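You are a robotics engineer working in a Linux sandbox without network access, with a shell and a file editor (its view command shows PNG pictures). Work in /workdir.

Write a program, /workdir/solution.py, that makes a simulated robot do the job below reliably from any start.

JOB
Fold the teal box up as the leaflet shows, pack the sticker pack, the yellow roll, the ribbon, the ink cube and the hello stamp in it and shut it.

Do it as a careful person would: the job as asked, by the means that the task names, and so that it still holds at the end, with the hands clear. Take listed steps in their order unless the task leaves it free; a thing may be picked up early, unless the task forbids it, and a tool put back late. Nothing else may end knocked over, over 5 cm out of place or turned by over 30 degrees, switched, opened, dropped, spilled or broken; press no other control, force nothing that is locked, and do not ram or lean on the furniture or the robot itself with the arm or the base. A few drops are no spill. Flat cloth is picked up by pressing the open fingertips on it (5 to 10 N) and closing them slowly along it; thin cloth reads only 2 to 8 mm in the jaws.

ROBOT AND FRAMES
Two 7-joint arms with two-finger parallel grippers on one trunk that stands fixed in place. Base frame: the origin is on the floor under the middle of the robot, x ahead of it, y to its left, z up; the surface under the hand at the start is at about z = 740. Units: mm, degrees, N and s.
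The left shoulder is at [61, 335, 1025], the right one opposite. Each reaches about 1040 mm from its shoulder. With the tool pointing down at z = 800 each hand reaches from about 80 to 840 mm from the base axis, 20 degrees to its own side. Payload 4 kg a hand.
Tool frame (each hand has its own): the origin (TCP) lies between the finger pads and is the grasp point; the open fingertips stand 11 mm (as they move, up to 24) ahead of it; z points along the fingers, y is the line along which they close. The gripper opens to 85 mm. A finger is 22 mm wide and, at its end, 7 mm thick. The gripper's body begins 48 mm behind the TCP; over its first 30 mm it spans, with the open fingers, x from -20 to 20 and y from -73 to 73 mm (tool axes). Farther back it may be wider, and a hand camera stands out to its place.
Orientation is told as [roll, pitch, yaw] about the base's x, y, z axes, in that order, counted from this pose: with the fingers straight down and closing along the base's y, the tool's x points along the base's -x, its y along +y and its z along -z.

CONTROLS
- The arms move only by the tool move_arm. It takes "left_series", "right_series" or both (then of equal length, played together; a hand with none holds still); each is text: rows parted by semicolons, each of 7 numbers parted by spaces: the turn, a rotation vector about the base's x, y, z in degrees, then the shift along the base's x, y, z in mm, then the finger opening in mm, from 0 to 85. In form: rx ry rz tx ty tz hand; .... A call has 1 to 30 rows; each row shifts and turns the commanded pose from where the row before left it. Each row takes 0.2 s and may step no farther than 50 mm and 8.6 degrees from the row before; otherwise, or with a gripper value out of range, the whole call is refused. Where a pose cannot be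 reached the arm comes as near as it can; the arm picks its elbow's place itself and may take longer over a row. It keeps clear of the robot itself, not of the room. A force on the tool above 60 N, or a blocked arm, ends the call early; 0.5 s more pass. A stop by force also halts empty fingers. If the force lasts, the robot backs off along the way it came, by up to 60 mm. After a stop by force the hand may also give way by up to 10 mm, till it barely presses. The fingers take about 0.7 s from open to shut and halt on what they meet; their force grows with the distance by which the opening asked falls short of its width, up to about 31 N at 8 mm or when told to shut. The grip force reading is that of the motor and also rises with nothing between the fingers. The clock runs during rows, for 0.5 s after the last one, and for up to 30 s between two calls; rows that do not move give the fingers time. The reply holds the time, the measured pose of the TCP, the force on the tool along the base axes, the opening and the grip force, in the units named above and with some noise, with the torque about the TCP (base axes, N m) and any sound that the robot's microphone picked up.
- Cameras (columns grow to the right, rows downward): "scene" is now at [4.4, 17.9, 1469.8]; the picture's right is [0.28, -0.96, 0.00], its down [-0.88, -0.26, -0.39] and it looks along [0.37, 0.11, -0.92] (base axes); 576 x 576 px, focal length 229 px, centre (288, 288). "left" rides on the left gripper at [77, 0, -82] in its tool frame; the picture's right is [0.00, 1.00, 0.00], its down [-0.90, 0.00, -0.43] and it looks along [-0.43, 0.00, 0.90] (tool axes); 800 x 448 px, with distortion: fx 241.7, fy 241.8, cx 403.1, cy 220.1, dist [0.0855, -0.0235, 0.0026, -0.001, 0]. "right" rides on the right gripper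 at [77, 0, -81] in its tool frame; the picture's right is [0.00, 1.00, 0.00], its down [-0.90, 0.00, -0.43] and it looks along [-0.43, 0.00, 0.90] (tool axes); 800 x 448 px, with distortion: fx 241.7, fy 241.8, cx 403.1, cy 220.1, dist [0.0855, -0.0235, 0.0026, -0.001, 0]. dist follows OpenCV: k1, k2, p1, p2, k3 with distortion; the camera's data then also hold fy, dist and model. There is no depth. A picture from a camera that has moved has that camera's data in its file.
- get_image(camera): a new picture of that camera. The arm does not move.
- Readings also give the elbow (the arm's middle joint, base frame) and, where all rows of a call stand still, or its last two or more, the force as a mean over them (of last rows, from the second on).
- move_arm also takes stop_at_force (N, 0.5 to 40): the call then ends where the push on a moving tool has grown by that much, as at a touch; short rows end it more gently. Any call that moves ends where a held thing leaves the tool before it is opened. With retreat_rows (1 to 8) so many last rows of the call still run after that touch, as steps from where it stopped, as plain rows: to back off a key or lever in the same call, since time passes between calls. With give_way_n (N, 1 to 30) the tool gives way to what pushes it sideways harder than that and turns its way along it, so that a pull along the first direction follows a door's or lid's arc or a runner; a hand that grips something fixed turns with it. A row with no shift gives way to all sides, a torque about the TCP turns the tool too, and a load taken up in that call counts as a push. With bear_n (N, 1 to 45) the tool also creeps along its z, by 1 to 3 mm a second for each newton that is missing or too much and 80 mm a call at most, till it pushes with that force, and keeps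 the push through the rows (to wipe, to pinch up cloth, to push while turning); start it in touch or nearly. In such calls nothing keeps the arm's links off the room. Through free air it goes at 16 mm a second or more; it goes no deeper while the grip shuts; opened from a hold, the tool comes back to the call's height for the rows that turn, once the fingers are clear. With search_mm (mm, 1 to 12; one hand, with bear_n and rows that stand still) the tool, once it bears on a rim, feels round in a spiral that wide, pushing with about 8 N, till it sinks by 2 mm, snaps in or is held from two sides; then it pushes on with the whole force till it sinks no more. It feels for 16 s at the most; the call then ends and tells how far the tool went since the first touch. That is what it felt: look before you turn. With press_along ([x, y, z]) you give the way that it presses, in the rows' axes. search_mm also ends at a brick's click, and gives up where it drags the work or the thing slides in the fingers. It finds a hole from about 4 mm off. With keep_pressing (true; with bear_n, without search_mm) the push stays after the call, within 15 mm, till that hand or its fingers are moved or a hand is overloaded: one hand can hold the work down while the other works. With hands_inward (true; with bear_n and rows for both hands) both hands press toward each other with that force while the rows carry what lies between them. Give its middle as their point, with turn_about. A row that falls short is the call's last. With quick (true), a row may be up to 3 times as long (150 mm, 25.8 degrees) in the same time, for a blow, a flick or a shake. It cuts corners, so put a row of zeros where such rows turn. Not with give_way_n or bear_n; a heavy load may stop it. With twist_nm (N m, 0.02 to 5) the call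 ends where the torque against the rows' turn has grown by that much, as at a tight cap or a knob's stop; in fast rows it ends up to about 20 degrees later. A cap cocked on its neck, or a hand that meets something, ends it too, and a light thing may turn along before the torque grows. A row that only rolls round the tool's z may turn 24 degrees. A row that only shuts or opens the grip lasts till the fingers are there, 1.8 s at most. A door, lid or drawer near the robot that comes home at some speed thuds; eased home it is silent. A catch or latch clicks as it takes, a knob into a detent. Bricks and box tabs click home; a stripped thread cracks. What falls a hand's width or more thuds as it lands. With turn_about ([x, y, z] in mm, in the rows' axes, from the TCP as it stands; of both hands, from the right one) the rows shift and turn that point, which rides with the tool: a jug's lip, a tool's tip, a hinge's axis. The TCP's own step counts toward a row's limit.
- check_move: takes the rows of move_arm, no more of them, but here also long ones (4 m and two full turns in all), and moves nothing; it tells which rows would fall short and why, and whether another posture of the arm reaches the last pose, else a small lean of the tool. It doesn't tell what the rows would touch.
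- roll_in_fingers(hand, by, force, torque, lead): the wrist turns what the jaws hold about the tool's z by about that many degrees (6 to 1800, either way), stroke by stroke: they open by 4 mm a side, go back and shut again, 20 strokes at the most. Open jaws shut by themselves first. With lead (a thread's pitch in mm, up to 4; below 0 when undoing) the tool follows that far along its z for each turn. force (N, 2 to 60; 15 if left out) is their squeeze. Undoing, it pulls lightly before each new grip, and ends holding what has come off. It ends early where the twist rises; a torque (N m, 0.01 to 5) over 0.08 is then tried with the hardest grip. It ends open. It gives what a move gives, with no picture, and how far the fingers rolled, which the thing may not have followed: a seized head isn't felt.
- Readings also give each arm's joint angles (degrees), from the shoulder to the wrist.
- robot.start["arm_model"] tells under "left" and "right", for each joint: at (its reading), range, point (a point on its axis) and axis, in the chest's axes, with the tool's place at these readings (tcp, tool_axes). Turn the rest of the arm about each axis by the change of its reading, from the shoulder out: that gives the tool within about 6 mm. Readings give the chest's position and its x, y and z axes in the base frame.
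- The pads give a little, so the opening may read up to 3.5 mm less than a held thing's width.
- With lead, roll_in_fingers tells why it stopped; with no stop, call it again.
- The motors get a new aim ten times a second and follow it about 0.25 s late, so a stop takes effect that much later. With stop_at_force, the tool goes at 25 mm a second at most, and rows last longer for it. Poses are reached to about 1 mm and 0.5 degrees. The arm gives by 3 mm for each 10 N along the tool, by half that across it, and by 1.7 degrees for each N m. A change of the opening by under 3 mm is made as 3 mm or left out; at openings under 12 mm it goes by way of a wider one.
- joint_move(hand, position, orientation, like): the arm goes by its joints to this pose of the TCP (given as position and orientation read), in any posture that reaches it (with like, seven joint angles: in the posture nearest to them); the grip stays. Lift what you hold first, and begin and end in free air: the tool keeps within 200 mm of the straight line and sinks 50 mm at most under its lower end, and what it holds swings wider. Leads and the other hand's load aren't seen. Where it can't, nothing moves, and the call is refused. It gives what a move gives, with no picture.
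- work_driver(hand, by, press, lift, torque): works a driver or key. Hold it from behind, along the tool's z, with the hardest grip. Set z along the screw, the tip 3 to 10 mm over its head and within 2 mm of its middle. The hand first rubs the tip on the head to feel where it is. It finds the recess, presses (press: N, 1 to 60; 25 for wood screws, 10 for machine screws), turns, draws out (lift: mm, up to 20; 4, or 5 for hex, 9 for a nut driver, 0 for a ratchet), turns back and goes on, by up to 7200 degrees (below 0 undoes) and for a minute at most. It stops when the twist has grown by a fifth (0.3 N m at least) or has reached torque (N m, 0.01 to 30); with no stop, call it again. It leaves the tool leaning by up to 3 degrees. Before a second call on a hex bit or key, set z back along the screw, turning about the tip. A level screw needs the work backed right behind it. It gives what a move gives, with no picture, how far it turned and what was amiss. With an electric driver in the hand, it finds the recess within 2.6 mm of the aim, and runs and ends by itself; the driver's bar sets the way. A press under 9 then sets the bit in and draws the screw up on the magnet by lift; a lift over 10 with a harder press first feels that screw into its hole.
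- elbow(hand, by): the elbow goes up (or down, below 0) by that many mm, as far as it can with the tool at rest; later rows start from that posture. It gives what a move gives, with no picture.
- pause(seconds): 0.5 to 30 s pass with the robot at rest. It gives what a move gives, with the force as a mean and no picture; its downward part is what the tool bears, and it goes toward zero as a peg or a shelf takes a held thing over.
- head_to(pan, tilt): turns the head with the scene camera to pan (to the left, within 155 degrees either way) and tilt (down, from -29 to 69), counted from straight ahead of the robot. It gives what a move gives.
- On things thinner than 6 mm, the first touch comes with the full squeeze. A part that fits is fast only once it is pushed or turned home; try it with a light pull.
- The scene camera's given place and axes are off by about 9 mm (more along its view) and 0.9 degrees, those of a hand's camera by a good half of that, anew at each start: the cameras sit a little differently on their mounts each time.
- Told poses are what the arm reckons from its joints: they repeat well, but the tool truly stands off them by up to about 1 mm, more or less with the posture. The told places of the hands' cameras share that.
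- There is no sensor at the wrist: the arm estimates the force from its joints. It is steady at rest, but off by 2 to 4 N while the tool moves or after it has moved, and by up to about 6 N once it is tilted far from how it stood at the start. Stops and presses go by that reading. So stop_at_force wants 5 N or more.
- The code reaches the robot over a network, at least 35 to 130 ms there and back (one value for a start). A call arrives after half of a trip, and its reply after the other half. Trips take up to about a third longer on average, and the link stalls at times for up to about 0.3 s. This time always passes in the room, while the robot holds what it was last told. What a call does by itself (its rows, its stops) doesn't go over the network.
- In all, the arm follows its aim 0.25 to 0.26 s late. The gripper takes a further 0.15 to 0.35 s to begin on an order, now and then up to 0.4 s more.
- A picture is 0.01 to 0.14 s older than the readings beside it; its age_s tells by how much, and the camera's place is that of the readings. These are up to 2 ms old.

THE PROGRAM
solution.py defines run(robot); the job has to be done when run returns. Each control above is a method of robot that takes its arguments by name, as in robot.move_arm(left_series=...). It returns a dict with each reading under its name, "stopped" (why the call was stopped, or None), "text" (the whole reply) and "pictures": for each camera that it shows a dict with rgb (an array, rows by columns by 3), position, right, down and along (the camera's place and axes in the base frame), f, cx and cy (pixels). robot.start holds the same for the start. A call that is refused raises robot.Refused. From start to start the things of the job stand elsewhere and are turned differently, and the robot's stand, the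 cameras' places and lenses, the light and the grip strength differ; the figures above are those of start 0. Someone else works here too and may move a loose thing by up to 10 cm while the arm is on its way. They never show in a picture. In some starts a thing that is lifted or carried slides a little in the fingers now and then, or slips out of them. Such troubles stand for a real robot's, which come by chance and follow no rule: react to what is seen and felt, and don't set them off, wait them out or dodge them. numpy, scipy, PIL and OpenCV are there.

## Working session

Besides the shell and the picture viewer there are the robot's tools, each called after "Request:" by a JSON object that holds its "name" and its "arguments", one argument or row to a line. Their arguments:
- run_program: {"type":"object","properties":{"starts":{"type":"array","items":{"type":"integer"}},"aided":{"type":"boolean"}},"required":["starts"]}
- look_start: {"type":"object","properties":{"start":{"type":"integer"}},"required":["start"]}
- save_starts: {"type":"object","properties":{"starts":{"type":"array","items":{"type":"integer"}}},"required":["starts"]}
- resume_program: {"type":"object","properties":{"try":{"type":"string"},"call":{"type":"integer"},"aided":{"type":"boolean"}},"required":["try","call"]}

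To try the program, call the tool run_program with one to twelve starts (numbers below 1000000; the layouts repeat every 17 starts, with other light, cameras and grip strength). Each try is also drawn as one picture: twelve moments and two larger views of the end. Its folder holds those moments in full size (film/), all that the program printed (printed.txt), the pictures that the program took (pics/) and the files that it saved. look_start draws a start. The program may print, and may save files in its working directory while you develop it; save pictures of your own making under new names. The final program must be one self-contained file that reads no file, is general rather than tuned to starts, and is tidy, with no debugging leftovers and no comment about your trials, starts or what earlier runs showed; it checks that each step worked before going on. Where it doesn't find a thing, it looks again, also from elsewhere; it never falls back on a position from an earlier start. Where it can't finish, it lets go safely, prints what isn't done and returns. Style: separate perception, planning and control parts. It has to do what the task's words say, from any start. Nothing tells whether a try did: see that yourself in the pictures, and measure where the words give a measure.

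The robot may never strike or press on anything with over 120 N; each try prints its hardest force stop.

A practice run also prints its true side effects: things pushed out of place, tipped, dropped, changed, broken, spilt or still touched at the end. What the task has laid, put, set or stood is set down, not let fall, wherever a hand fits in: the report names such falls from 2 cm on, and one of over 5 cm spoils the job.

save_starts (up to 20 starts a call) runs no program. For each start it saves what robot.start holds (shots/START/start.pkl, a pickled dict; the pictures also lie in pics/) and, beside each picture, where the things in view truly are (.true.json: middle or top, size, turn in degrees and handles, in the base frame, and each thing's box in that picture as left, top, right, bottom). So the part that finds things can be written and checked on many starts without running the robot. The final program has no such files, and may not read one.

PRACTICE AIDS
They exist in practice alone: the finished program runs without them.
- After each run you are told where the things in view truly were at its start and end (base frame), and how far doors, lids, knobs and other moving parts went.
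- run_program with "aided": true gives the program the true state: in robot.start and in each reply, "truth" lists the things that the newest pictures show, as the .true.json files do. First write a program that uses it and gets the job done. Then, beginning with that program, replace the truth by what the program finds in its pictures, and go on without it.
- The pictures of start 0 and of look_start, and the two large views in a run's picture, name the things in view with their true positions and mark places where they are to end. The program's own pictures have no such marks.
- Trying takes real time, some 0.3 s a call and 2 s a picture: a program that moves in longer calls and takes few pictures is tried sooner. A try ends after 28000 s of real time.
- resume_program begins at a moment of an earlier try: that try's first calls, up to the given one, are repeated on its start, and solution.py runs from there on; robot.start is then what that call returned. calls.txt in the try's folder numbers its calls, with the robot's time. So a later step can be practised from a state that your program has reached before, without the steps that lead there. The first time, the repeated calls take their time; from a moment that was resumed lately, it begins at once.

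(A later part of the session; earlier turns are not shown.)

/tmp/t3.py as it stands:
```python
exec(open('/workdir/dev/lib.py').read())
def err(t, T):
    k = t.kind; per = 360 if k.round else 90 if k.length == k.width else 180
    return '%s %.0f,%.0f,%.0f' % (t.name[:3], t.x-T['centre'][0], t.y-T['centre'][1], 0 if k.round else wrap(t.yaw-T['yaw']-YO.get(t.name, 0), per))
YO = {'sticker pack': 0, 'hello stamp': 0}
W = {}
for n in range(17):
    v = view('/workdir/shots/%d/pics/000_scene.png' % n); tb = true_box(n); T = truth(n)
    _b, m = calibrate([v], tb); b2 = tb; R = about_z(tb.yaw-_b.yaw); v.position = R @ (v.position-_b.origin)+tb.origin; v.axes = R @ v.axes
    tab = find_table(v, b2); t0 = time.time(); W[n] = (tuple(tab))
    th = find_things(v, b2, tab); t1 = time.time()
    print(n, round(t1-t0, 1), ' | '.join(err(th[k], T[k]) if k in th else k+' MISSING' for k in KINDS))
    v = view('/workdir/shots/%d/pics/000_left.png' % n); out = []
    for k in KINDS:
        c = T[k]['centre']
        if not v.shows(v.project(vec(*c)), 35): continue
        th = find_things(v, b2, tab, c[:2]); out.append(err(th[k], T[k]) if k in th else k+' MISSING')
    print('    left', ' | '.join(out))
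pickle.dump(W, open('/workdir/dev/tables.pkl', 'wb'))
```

```bash
cd /workdir; sed -n 351,700p src/p3_control.py; cat dev/hook.py; cat dev/x_w.py; cat dev/ed.py; cat sum.sh lg.sh
```

```text
        self.achieve(f'folding the {fold.name}', lambda: self.box.angle(fold.name) >= fold.least, act, fold.choices())

    def fold_ear(self, ear, hold):
        def act(attempt):
            self.get_set(ear.hand, ear.ready(), hold)
            top = ear.sweep + 3 * attempt
            self.arms.settle(ear.hand, ear.ready(), step=25)
            self.arms.go(ear.hand, *ear.sweeping(top), *[STILL] * 15)
            self.arms.go(ear.hand, *ear.leaving(top))

        self.achieve(f'folding the {ear.name}', lambda: self.box.angle(ear.name) >= ear.least, act,
                     ear.choices(self.box))

    def slide_box(self, goal, hand, grip):
        """Pinches a standing wall and slides the box over the table."""
        def act(_):
            if self.hold is None or self.hold.hand == hand:
                self.travel({hand: grip, other(hand): self.lookout(-SIGNS[hand] * 170, 0, -SIGNS[hand] * 180)}, 105)
            self.arms.settle(hand, above(grip, 100))
            self.arms.go(hand, grip, step=20)
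            self.arms.go(hand, *[Pose(width=0)] * 4)
            if not 1.2 < self.arms.width(hand) < 14:
                raise Setback('the wall is not between the fingers')
            watch = Pose(vec(0, -SIGNS[hand] * 170, 0), self.arms.aim(other(hand)).attitude * vec(1, 0, 0))
            self.travel({other(hand): watch}, 150)
            obstacles = np.vstack([leaflet_points(self.table)[::18], self.clutter,
                                   *map(thing_points, self.things.values())])
            for place in sliding_path(self.box, self.box.moved(*goal[:3]), grip.position, obstacles):
                self.box = place
                self.arms.move({hand: [grip._replace(width=None), STILL], other(hand): [above(watch, 150)]}, step=15)
            self.arms.go(hand, *[Pose(width=grip.width)] * 3, above(grip, 105), step=25)

        self.achieve('sliding the box', lambda: self.box.distance_to(goal) < 12, act)

    def fold_sides(self):
        """Raises one side, slides the blank by it to where there is room, raises the other."""
        first = first_side(self.box, self.table)
        self.fold_flat(*SIDES[first])
        fold = SIDES[first][0]
        grip = tips_at(fold.hinge + 2 * fold.out + 20 * fold.away + vec(0, 0, 15), (fold.yaw, *(10 * fold.away[:2])), 45)
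        self.slide_box(work_place(self.box, self.table, self.things.values(), ROOM_TO_FOLD), fold.hand, grip)
        self.fold_flat(*SIDES['near' if first == 'far' else 'far'])

    def fold_ears(self):
        for ear, hold in EARS:
            self.fold_ear(ear, hold)

    def curl_front(self):
        def bend():
            return sum(map(self.box.angle, FRONT_LOCKED))

        def act(attempt):
            self.get_set(LEFT, FRONT_EDGE.ready(), HOLD_BACK, 125)
            if bend() < 10:
                self.crack(FRONT_EDGE, 19 + 3 * attempt)
            else:
                self.arms.settle(LEFT, FRONT_EDGE.ready(), step=15)
            up, over, back = curling_path()
            self.arms.go(LEFT, *up, step=5)
            self.arms.go(LEFT, *over, *[STILL] * 6, step=8)
            self.arms.go(LEFT, *back, above(back[-1], 125), step=12)

        self.achieve('raising the front wall', lambda: bend() > 60, act, front_choices())

    def roll_front(self):
        """Rolls the inner wall over the ears and works its tabs into their slots."""
        def act(_):
            arms, clicks = self.arms, self.arms.clicks + 2
            (start,), over, down = rolling_path()
            self.get_set(LEFT, start, HOLD_BACK, 125)
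            arms.settle(LEFT, start, step=20)
            arms.go(LEFT, *over, STILL, STILL, step=6)
            for pose in down:
                arms.go(LEFT, pose, *[STILL] * 3, step=5)
            if self.rock_tabs_home() and arms.clicks < clicks:
                self.press_tabs_home(clicks)
            arms.go(LEFT, *[Pose(width=45)] * 4, above(arms.aim(LEFT), 110), step=20)
            arms.shift(LEFT, 0, 60, 20, wait=1)

        self.achieve('locking the front wall', lambda: sum(map(self.box.angle, FRONT_LOCKED)) > 250, act, front_choices())

    def rock_tabs_home(self):
        """Shears the pinched inner wall up while its tabs drag on the floor, then down to the slots.

        Returns whether the inner wall has come to lie against the outer one.
        """
        arms = self.arms
        for _ in range(self.TRIES + 1):
            arms.go(LEFT, *rocking_path(*[0] * 5), step=5)
            if arms.width(LEFT) > 11.5:
                arms.go(LEFT, *rocking_path(7, 14, 20, 20, 12, 6, 0, 0, 0), step=5)
            if arms.width(LEFT) < 11.5:
                arms.go(LEFT, *rocking_path(-6, -12, -22, -22, -22, -12, -6, 0, 0), step=5)
                arms.go(LEFT, *[Pose(width=16)] * 4)
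                return True
            arms.go(LEFT, *[Pose(width=arms.width(LEFT) + 7)] * 4)
        return False

    def press_tabs_home(self, clicks):
        """One hand presses on the rim while the other squeezes and eases the wall, till it clicks."""
        arms = self.arms
        arms.go(LEFT, *[Pose(width=0)] * 5)
        self.travel({RIGHT: RIM_PRESSER}, 105)
        arms.settle(RIGHT, nudged(RIM_PRESSER, 0, 0, 6), step=20)
        free = arms.force(RIGHT)
        arms.go(RIGHT, nudged(RIM_PRESSER, 0, 0, -7), STILL, STILL, step=3)
        for force in (25, 25, 28, 28, 32, 32, 20):
            arms.shift(RIGHT, 0, 0, np.clip(((arms.force(RIGHT) - free)[2] - force) / 2, -6, 6), wait=1, step=3)
            arms.go(LEFT, *[Pose(width=13.5)] * 4)
            if arms.clicks >= clicks:
                break
            arms.go(LEFT, *[Pose(width=0)] * 6)
        arms.go(RIGHT, nudged(RIM_PRESSER, 0, 0, 12), step=6)
        self.travel({RIGHT: HOLD_BACK.pose}, 105)
        if arms.clicks < clicks:
            self.hold_down(HOLD_BACK)

    def fold_front(self):
        self.curl_front()
        self.roll_front()

    def crease_back(self):
        """Creases the back wall by tipping the tray up over it, which leaves the lid lying flat."""
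        goal = work_place(self.box, self.table, self.things.values(), ROOM_TO_TIP)
        if abs(goal.y - self.box.y) > 14 or abs(goal.x - self.box.x) > 20 or abs(self.box.yaw) > 5:
            self.slide_box(goal, LEFT, tips_at((0, 77.5, 22), (0, 0, 0), 35))

        def act(_):
            tilt = int(self.box.angle('back'))
            self.get_set(LEFT, tray_lifter(tilt, -9), HOLD_BACK_WALL, 105 + 2 * tilt)
            self.arms.settle(LEFT, tray_lifter(tilt, -9), step=25)
            self.arms.go(LEFT, *[tray_lifter(a, 7) for a in (tilt, *range(tilt + 4, 30, 4))], STILL, STILL, step=6)
            self.arms.go(LEFT, *[tray_lifter(a, 6) for a in range(34, 96, 6)], *[STILL] * 20)
            self.arms.go(LEFT, *[tray_lifter(a, 4) for a in range(86, 55, -6)], tray_lifter(52, 0), tray_lifter(50, -30))

        self.box = self.box._replace(on_lid=True)
        self.achieve('creasing the back wall', lambda: self.box.angle('back') > 28, act,
                     [{'back': angle} for angle in np.arange(0, 61, 1.5)])

    def fold_lid(self):
        self.travel({RIGHT: LID_FOLDS[0].ready()}, 130)
        for fold in LID_FOLDS:
            self.fold_flat(fold, HOLD_LID)

    def lower_tray(self):
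        def act(_):
            tilt = self.box.angle('back')
            self.travel({LEFT: on_rim(tilt + 6), RIGHT: Pose(vec(0, -290, 0), (-180, 0, 0), 0)}, 210)
            self.measure()
            self.arms.settle(LEFT, on_rim(tilt + 6), step=25)
            self.arms.go(LEFT, *map(on_rim, np.linspace(tilt, 0, 9)), on_rim(0, 4), STILL, STILL, step=8)
            self.arms.go(LEFT, on_rim(0, -15), step=6)
            self.arms.go(LEFT, above(on_rim(0), 130))
            self.box = self.box._replace(on_lid=False)

        self.achieve('lowering the tray', lambda: not self.box.on_lid, act)

    # ---- packing ---------------------------------------------------------------------

    def notice(self, view, around=None):
        """Takes note of the things that a view shows and returns their names."""
        things = find_things(view, self.table, self.box, around)
        self.things.update(things)
        return things.keys()

    def plan(self, name):
        others = [thing for thing in self.things.values() if thing.name != name]
        obstacles = np.vstack([leaflet_points(self.table), box_points(self.box), self.clutter,
                               *map(thing_points, others)])
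        for slot in itertools.islice(free_slots(name, self.box, others), 12):
            transfer = plan_transfer(self.things[name], slot, self.box, obstacles)
            if transfer:
                return transfer
        return None

    def look_in(self, hand=LEFT):
        """Looks straight down into the tray."""
        self.stand_aside([other(hand)])
        yaw = 180 * SIGNS[hand] - self.box.yaw
        self.reach_over(hand, Pose(vec(-45, 0, 0), vec(yaw, 0, 0), 85), 150)
        view, = self.measure([hand])
        return self.notice(view, self.box[:2])

    def seek(self, name):
        """Looks for a thing in the tray, then all over the table."""
        self.things.pop(name, None)
        if name in self.look_in():
            return
        self.stand_aside()
        if not any(name in self.notice(scene) for scene in self.scene_views()):
            for y in (0, 200, 400):
                point = vec(max(380, self.table.near + 120), y, TABLE_TOP)
                self.reach_over(LEFT, Pose(self.box.from_base(point), vec(170 - self.box.yaw, 0, 0), 85), 230)
                if name in self.notice(self.view(LEFT)):
                    return
            raise Setback('it is not to be seen')

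    def home_in(self, name):
        """Brings a hand over the thing, till a close look shows it where the hand expects it."""
        for _ in range(self.TRIES):
            if name not in self.things:
                self.seek(name)
            known, transfer = self.things[name], self.plan(name)
            if transfer is None:
                del self.things[name]
                raise Setback('there is no room to take it')
            self.stand_aside([other(transfer.hand)])
            self.reach_over(transfer.hand, transfer.grasp, 105)
            if name not in self.notice(self.view(transfer.hand), known[1:3]):
                del self.things[name]
            elif math.dist(known[1:3], self.things[name][1:3]) < 12:
                closer = self.plan(name)
                if closer and closer.hand == transfer.hand:
                    return closer
        raise Setback('it was not found at close range')

    def pick(self, name, transfer):
        arms, hand, width = self.arms, transfer.hand, KINDS[name].width
        self.reach_over(hand, transfer.grasp, 105)
        arms.settle(hand, nudged(transfer.grasp, 0, 0, 28), step=30)
        if arms.go(hand, transfer.grasp, step=10, stop_at_force=12):
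            raise Setback('the fingers met something on their way down')
        arms.go(hand, *[Pose(width=width - 9)] * 5)
        if abs(arms.width(hand) + 1 - width) > 4:
            raise Setback('it is not between the fingers')
        self.load = transfer

    def place(self, transfer):
        arms, hand = self.arms, transfer.hand
        path = carrying_path(transfer, self.box, self.table)
        arms.go(hand, path[0], step=15, carrying=True)
        arms.fly({hand: [*path[1:], STILL]}, step=35, carrying=True)
        box = self.box
        self.measure([hand])
        if box.distance_to(self.box) > 20:
            raise Setback('the box has moved')
        arms.settle(hand, path[-1], carrying=True)
        arms.go(hand, nudged(transfer.place, 0, 0, -2)._replace(width=None), step=10, stop_at_force=7, carrying=True)
        if arms.aim(hand).position[2] > transfer.place.position[2] + 9:
            raise Setback('it does not go down to the floor')
        self.unload(transfer.place)

    def unload(self, pose):
        hand, self.load = self.load.hand, None
        self.arms.go(hand, *[Pose(width=pose.width)] * 4)
        self.arms.go(hand, above(self.arms.aim(hand), 90), step=20)

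    def put_back(self):
        """Sets what a hand still holds down where it was taken from."""
        arms, load = self.arms, self.load
        if load and arms.width(load.hand) > arms.aims[load.hand].width + 3:
            grasp = load.grasp._replace(width=None)
            lifted = above(arms.aim(load.hand), max(85, arms.aim(load.hand).position[2]))
            arms.go(load.hand, lifted, way_out(lifted, self.box, self.table),
                    way_out(above(grasp, 85), self.box, self.table), above(grasp, 85), nudged(grasp, 0, 0, 20))
            arms.go(load.hand, grasp, step=10, stop_at_force=7)
            self.unload(load.grasp)
        self.load = None

    def pack(self, name):
        for _ in range(2 * self.TRIES):
            try:
                transfer = self.home_in(name)
                self.pick(name, transfer)
                del self.things[name]
                self.place(transfer)
                self.look_in(transfer.hand)
            except Setback as setback:
                print(f'packing the {name}: {setback}')
                self.recover()
                self.look_in()
            if name in self.things and is_packed(self.things[name], self.box):
                return
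        raise Failure(f'the {name} could not be packed')

    # ---- shutting --------------------------------------------------------------------

    def shut(self):
        def act(_):
            arms = self.arms
            start, path = lid_path(self.box.angle('back'), self.box.angle('lid'))
            self.travel({LEFT: on_rim(0), RIGHT: start}, 200)
            self.measure()
            arms.settle(LEFT, on_rim(0, -8), step=25)
            free = arms.force(LEFT)
            arms.go(LEFT, on_rim(0, 7), STILL, STILL, step=4)
            if (arms.force(LEFT) - free)[2] < 5:
                raise Setback('the front wall is not held down')
            arms.settle(RIGHT, start, step=25)
            arms.go(RIGHT, *path, STILL, STILL, step=12)
            arms.go(LEFT, on_rim(0, -8), nudged(on_rim(0, -8), 0, 45, 0), step=12)
            arms.move({RIGHT: [braced_pusher(a) for a in range(55, 71, 3)],
                       LEFT: [nudged(flap_pusher(70, 55), 0, 30, 0)]}, step=12)
            arms.settle(LEFT)
            arms.go(LEFT, *[flap_pusher(70, a) for a in range(50, 116, 5)], STILL, STILL, step=6)
            angles = range(72, 83, 2)
            arms.move({RIGHT: [braced_pusher(a) for a in angles] + [STILL] * 2,
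                       LEFT: [flap_pusher(a, 185 - a) for a in angles]}, step=3)
            arms.shift(LEFT, 0, 25, 5, step=8)
            arms.shift(LEFT, 0, 70, 60)
            arms.go(RIGHT, *[braced_pusher(a) for a in (84, 86, 88, 90)], braced_pusher(90, -2), *[STILL] * 10, step=3)
            arms.shift(RIGHT, 0, -4, 10, step=4)
            arms.shift(RIGHT, 0, -4, 25, wait=10, step=4)
            arms.shift(RIGHT, 0, -40, 110, wait=5, step=20)
            self.box = self.box.folded({'back': 88, 'lid': 91, 'flap': 87})

        self.achieve('shutting the lid', lambda: self.box.angle('back') > 80 and self.box.angle('back') + self.box.angle('lid') > 176,
                     act, lid_choices())

    def give_up(self):
        try:
            self.release()
        except Setback as setback:
            print(f'drawing back: {setback}')

    # ---- the whole -------------------------------------------------------------------

    def steps(self):
        return [('finding the blank', self.survey),
                ('the sides', self.fold_sides),
                ('the ears', self.fold_ears),
                ('the front wall', self.fold_front),
                ('the back wall', self.crease_back),
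                ('the wings and the flap', self.fold_lid),
                ('setting the tray down', self.lower_tray),
                *[(f'packing the {name}', lambda name=name: self.pack(name)) for name in SLOTS],
                ('shutting the box', self.shut)]


def run(robot):
    job = Job(robot)
    steps = job.steps()
    for index, (_, step) in enumerate(steps):
        try:
            step()
        except (Failure, Setback) as problem:
            print(f'Stopped, since {problem}. Not done: ' + ', '.join(name for name, _ in steps[index:]) + '.')
            job.give_up()
            return
    print('The box is folded, packed and shut.')


# ---- practice hook ----
import pickle as _pk, sys as _sys, traceback as _tb
np.set_printoptions(suppress=True, precision=1, linewidth=200)
_RESUME = None
_STOP_AFTER = None
_WATCH = ()
_N = {'left side': 'far side', 'right side': 'near side', 'left front ear': 'far front ear', 'left back ear': 'far back ear', 'right front ear': 'near front ear',
      'right back ear': 'near back ear', 'front wall': 'front', 'wall top': 'rim', 'inner wall': 'inner', 'back wall': 'back', 'lid': 'lid', 'lid flap': 'flap',
      'left lid wing': 'far wing', 'right lid wing': 'near wing'}
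class _Log:
    def __init__(s, robot):
        s.robot, s.start, s.Refused, s.n, s.t, s.truth, s.f, s.npic = robot, robot.start, robot.Refused, 0, 0, {}, open('log.txt', 'w'), 0
        s.states = {}
    def dump(s):
        job = s.job
        s.states[s.n] = (s.n, s.step, dict(mounts=job.mounts, clutter=job.clutter, table=job.table and tuple(job.table), things={n: tuple(t) for n, t in job.things.items()},
                         hold=next((k for k, v in globals().items() if k.startswith('HOLD_') and v is job.hold), None), box=tuple(job.box), aims={h: tuple(a) for h, a in job.arms.aims.items()}))
    def say(s, *a): print('%d t%.0f' % (s.n, s.t), *a, file=s.f, flush=True)
    def __getattr__(s, name):
        def call(**k):
            r = getattr(s.robot, name)(**k); s.n += 1; s.t = r.get('time', s.t)
            for t in (r.get('truth') or []): s.truth[t['name']] = t
            fr = _sys._getframe(1)
            while fr.f_code.co_name in ('move', 'go', 'shift', 'settle', 'view', '<listcomp>'): fr = fr.f_back
            if name == 'move_arm':
                heard = re.search(r'heard:[^\n]*', r['text'])
                s.say('  .', fr.f_code.co_name, fr.f_lineno, *['%s %s F%s w%.1f' % (h[0], s.job.box.from_base(r[h+'_position']).round(), (vec(*r[h+'_ft_force']) @ about_z(s.job.box.yaw)).round(), r[h+'_width']) for h in HANDS],
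                      s.job.angles(*_WATCH), heard.group(0) if heard else '', r['stopped'] or '', r['text'] if 'out of reach' in r['text'] else '')
            else: s.npic += name == 'get_image'; s.say('  .', name, k, 'pic', s.npic)
            s.dump()
            return r
        return call
def _dev(robot):
    log = _Log(robot); job = Job(log); log.job = job
    mb = measure_box
    def measure_box2(views, box, choices=()):
        b = mb(views, box, choices); T = log.truth
        out = ['M', *['%.2f' % agreement([v], b) for v in views], 'all %.2f' % agreement(views, b), vec(*b[:3])]
        if 'teal box' in T:
            t = T['teal box']; c = (b.frames()[0][0] @ vec(0, 0, 1.5)+b.frames()[1][0])
            out += ['err', vec(c[0]-t['centre'][0], c[1]-t['centre'][1], wrap(b.yaw-t['yaw']-180))]
        for k, n in _N.items():
            t = T.get('teal box '+k, {}).get('now')
            if n in b.angles or (t and abs(t) > 3): out.append('%s %.0f/%s' % (''.join(w[0] for w in n.split()) if ' ' in n else n, b.angle(n), '?' if t is None else '%.0f' % t))
        log.say(*out)
        _pk.dump(dict(npic=log.npic, cams=[v.camera for v in views], box=tuple(box), choices=list(choices), out=tuple(b), mounts=job.mounts,
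                      truth={n: T.get('teal box '+k, {}).get('now') for k, n in _N.items()}), open('m%03d.pkl' % log.n, 'wb'))
        return b
    globals()['measure_box'] = measure_box2
    ft = find_things
    def find_things2(view, table, box, around=None):
        things = ft(view, table, box, around); out = []
        for n, t in things.items():
            tr = log.truth.get(n)
            out.append('%s %s' % (n.split()[-1], np.r_[box.from_base((t.x, t.y, 0))[:2], t.yaw-box.yaw]) + (' e%s' % vec(t.x-tr['centre'][0], t.y-tr['centre'][1], 0 if t.kind.round else wrap(t.yaw-tr['yaw'], 90)) if tr else ''))
        log.say('T', view.camera, *out); return things
    globals()['find_things'] = find_things2
    globals()['print'] = lambda *a, **k: (__import__('builtins').print(*a, **k), None if 'file' in k else log.say('!!', *a))
    steps = job.steps(); log.step = 0
    def angles(*names): return ' '.join('%s=%.1f' % (n, log.truth.get('teal box '+k, {}).get('now', -99)) for k, n in _N.items() if n in names)
    job.log, job.angles = log, angles
    if _RESUME:
        log.n, log.step, state = _pk.load(open(_RESUME, 'rb'))
        job.box = Box(*state['box']); job.arms.aims = {h: Pose(*a) for h, a in state['aims'].items()}
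        job.mounts, job.clutter, job.table = state['mounts'], state['clutter'], Table(*state['table'])
        job.things = {n: Thing(*t) for n, t in state['things'].items()}
        job.hold = state['hold'] and globals()[state['hold']]
    try:
        if 'experiment' in globals():
            if not experiment(job, job.arms): return
        for i, (name, step) in list(enumerate(steps))[log.step:]:
            log.step = i; log.dump(); log.say('=====', i, name)
            try: step()
            except (Failure, Setback) as p:
                print('Stopped at', name, p); job.give_up(); return
            if i == _STOP_AFTER: break
        print('done t=%.0f' % log.t)
    finally:
        log.dump(); _pk.dump(log.states, open('states.pkl', 'wb'))
run = _dev

_WATCH = ('front', 'rim', 'inner')
class Ed:
    def __init__(s, n): s.p = [f for f in __import__('glob').glob('/workdir/src/p%d*.py' % n)][0]; s.s = open(s.p).read()
    def rep(s, a, b, all=False):
        assert s.s.count(a) == 1 or all and s.s.count(a), (s.s.count(a), a)
        s.s = s.s.replace(a, b); return s
    def between(s, a, b, new):
        i = s.s.index(a); j = s.s.index(b, i); s.s = s.s[:i]+new+s.s[j:]; return s
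    def save(s): open(s.p, 'w').write(s.s)
#!/bin/bash
# sum.sh run-prefix : step times, setbacks, last measure
for d in /workdir/runs/$1*/; do echo "## $(basename $d)"; awk '/=====/{printf "%s@%s ", $4, $1} END{print ""}' $d/log.txt; grep '!!' $d/log.txt | cut -c1-170; grep ' M ' $d/log.txt | tail -1 | sed 's/  */ /g; s/.*err/err/' | cut -c1-220; done
#!/bin/bash
# lg.sh run [all] [from] [to]
f=$(ls -d /workdir/runs/$1*/ | tail -1)log.txt
if [ "$2" = all ]; then awk -v a=${3:-0} -v b=${4:-9999} '$1>=a && $1<=b' $f | grep -v get_image | sed 's/\. / /g; s/\.\]/]/g; s/  */ /g; s/\[ /[/g; s/-0\([] ]\)/0\1/g'; else grep -v '^[0-9]* t[0-9]*   \.' $f | awk -v a=${3:-0} -v b=${4:-9999} '$1>=a && $1<=b' | sed 's/  */ /g; s/\[ /[/g'; fi | cut -c1-${W:-260}
```

```bash
cd /workdir; cat dev/lib.py; cat dev/reg.py; cat dev/t3.py; ls runs | tr '\n' ' '; df -h . | tail -1
```

```text
import json, glob, os, sys, time, pickle
from PIL import Image
for _f in sorted(glob.glob('/workdir/src/p*.py')):
    exec(compile(open(_f).read(), _f, 'exec'))
np.set_printoptions(suppress=True, precision=2, linewidth=200)
def pic(path):
    d = json.load(open(path.replace('.png', '.json'))); d['rgb'] = np.array(Image.open(path).convert('RGB')); return d
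def view(path, mounts={}):
    cam = path[:-4].split('_')[-1]
    return View(cam, pic(path), mounts.get(cam))
def truth(n):
    out = {}
    for cam in ('left', 'right', 'scene'):
        for t in json.load(open('/workdir/shots/%d/pics/000_%s.true.json' % (n, cam)))['things']: out[t['name']] = t
    return out
def true_box(n):
    t = truth(n % 17)['teal box']; return Box(t['centre'][0], t['centre'][1], t['yaw'] % 360-180)
def overlay(v, box, sc=1, reach=4):
    im = cv2.resize(v.rgb.astype(np.uint8), None, fx=sc, fy=sc, interpolation=cv2.INTER_CUBIC)
    e = expected_edges(v, box); s = seen_edges(e, reach)
    for P, col in ((e.pixels, (255,0,0)), (s.pixels, (255,255,0))):
        for p in P: cv2.circle(im, tuple(int(round(((x+.5)*sc-.5)*16)) for x in p), 12, col, -1, cv2.LINE_AA, 4)
    return im
def save(ims, cols, name='m'):
    h = max(i.shape[0] for i in ims); w = max(i.shape[1] for i in ims)
    W = np.zeros((h*((len(ims)+cols-1)//cols), w*cols, 3), np.uint8)
    for k, i in enumerate(ims): W[k//cols*h:k//cols*h+i.shape[0], k%cols*w:k%cols*w+i.shape[1]] = np.clip(i, 0, 255)
    Image.fromarray(W).save('/workdir/pics/%s.png' % name)
def rundir(run): return sorted(glob.glob('/workdir/runs/%s*/' % run))[-1]
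def runpics(run): return sorted(f for f in glob.glob(rundir(run)+'pics/*.png') if not f.split('/')[-1].startswith('000'))
def measured(run, call):
    d = pickle.load(open(rundir(run)+'m%03d.pkl' % call, 'rb')); fs = runpics(run)
    d['views'] = [view(f, d['mounts']) for f in fs[d['npic']-len(d['cams']):d['npic']]]
    d['box'], d['out'] = Box(*d['box']), Box(*d['out']); return d
def _pics(run):
    fs = runpics(run); calls = [int(l.split()[0]) for l in open(rundir(run)+'log.txt') if ' get_image ' in l]
    return dict(zip(calls, fs[len(fs)-len(calls):]))
def measured(run, call):
    d = pickle.load(open(rundir(run)+'m%03d.pkl' % call, 'rb')); P = _pics(run)
    d['views'] = [view(P[c], d['mounts']) for c in range(call-len(d['cams'])+1, call+1)]
    d['box'], d['out'] = Box(*d['box']), Box(*d['out']); return d
def seen(run, call):
    s = pickle.load(open(rundir(run)+'states.pkl', 'rb'))[call][2]
    return view(_pics(run)[call], s['mounts']), Table(*s['table']), Box(*s['box'])
exec(open('/workdir/dev/lib.py').read())
for run in sys.argv[1:]:
    S = pickle.load(open(rundir(run)+'states.pkl','rb')); P = _pics(run); k = 0; worst = 0
    for l in open(rundir(run)+'log.txt'):
        if l.split()[2:3] != ['T']: continue
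        c = int(l.split()[0])
        if c not in P or S[c][2]['table'] is None or c < 20: continue
        k += 1
        if k > 24: break
        s = S[c][2]; v = view(P[c], s['mounts']); box = Box(*s['box'])
        if os.path.exists(rundir(run)+'m%03d.pkl' % c): box = Box(*pickle.load(open(rundir(run)+'m%03d.pkl' % c, 'rb'))['out'])
        old = {m[0]: (np.array(m[1].split(), float), np.array(m[2].split(), float)) for m in re.findall(r'(\w+) \[([^\]]*)\] e\[([^\]]*)\]', l)}
        new = {n.split()[-1]: t for n, t in find_things(v, Table(*s['table']), box).items()} if v.camera == 'scene' else \
              {n.split()[-1]: t for n, t in find_things(v, Table(*s['table']), box, box[:2] if os.path.exists(rundir(run)+'m%03d.pkl' % c) or not old else box.to_base((*np.mean([o[0][:2] for o in old.values()], 0), 0))[:2]).items()}
        out = []
        for n, t in new.items():
            p = box.from_base((t.x, t.y, 0))[:2]
            if n not in old: out.append('+%s %s' % (n, p.round()))
            elif np.linalg.norm(p-old[n][0][:2]) > 1: out.append('%s err %s->%s' % (n, old[n][1][:2], (old[n][1][:2]+p-old[n][0][:2]).round(1)))
        out += ['-'+n for n in old if n not in new]
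        if out: print(run, c, v.camera, *out)
exec(open('/workdir/dev/lib.py').read())
def state(run, call):
    s = pickle.load(open(rundir(run)+'states.pkl', 'rb'))[call][2]
    class R: start = pickle.load(open('/workdir/shots/0/start.pkl', 'rb'))
    job = Job(R); job.box = Box(*s['box']); job.table = Table(*s['table']); job.clutter = s['clutter']; job.mounts = s['mounts']
    job.things = {n: Thing(*t) for n, t in s['things'].items()}
    return job
if __name__ == '__main__':
    job = state(sys.argv[1], int(sys.argv[2])); name = sys.argv[3]
    others = [t for t in job.things.values() if t.name != name]
    print({t.name: job.box.from_base(t[1:4]) for t in job.things.values()}, job.box)
    obstacles = np.vstack([leaflet_points(job.table), box_points(job.box), job.clutter, *map(thing_points, others)])
    for slot in itertools.islice(free_slots(name, job.box, others), 8):
        target = in_slot(name, slot, job.box)
        t = time.time(); tr = plan_transfer(job.things[name], slot, job.box, obstacles)
        print(slot, ['%.1f' % clearance(grip_pose(target, job.box, end, lean, 3.5), job.box.from_base(obstacles)) for end in (slot.yaw, slot.yaw+180) for lean in (0, 10, -10)], tr and (tr.hand, tr.place.position, tr.place.attitude), '%.2f' % (time.time()-t))
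002_start0 003_start14 004_start14 005_start14 006_start14 007_start14 008_start14 009_start14 010_start14 011_start14 012_start14 013_start14 014_start14 015_start14 016_start14 017_start14 018_start14 019_start14 020_start14 021_start14 022_start14 023_start14 024_start14 025_start14 026_start14 027_start14 028_start14 029_start14 030_start14 031_start14 032_start14 033_start14 034_start14 035_start14 036_start14 037_start14 038_start14 039_start14 040_start14 041_start14 042_start10 042_start11 042_start3 042_start4 042_start6 042_start8 043_start0 043_start10 043_start14 043_start4 043_start6 044_start0 045_start0 046_start0 047_start0 048_start0 049_start0 049_start10 049_start14 049_start4 049_start6 050_start0 051_start0 052_start14 053_start14 054_start14 055_start110 055_start18 055_start36 055_start54 055_start73 055_start92 056_start36 057_start17 057_start21 057_start23 057_start26 057_start27 057_start28 061_start17 062_start17 063_start17 /dev/vda        252G  3.0G   79G   4% /
```

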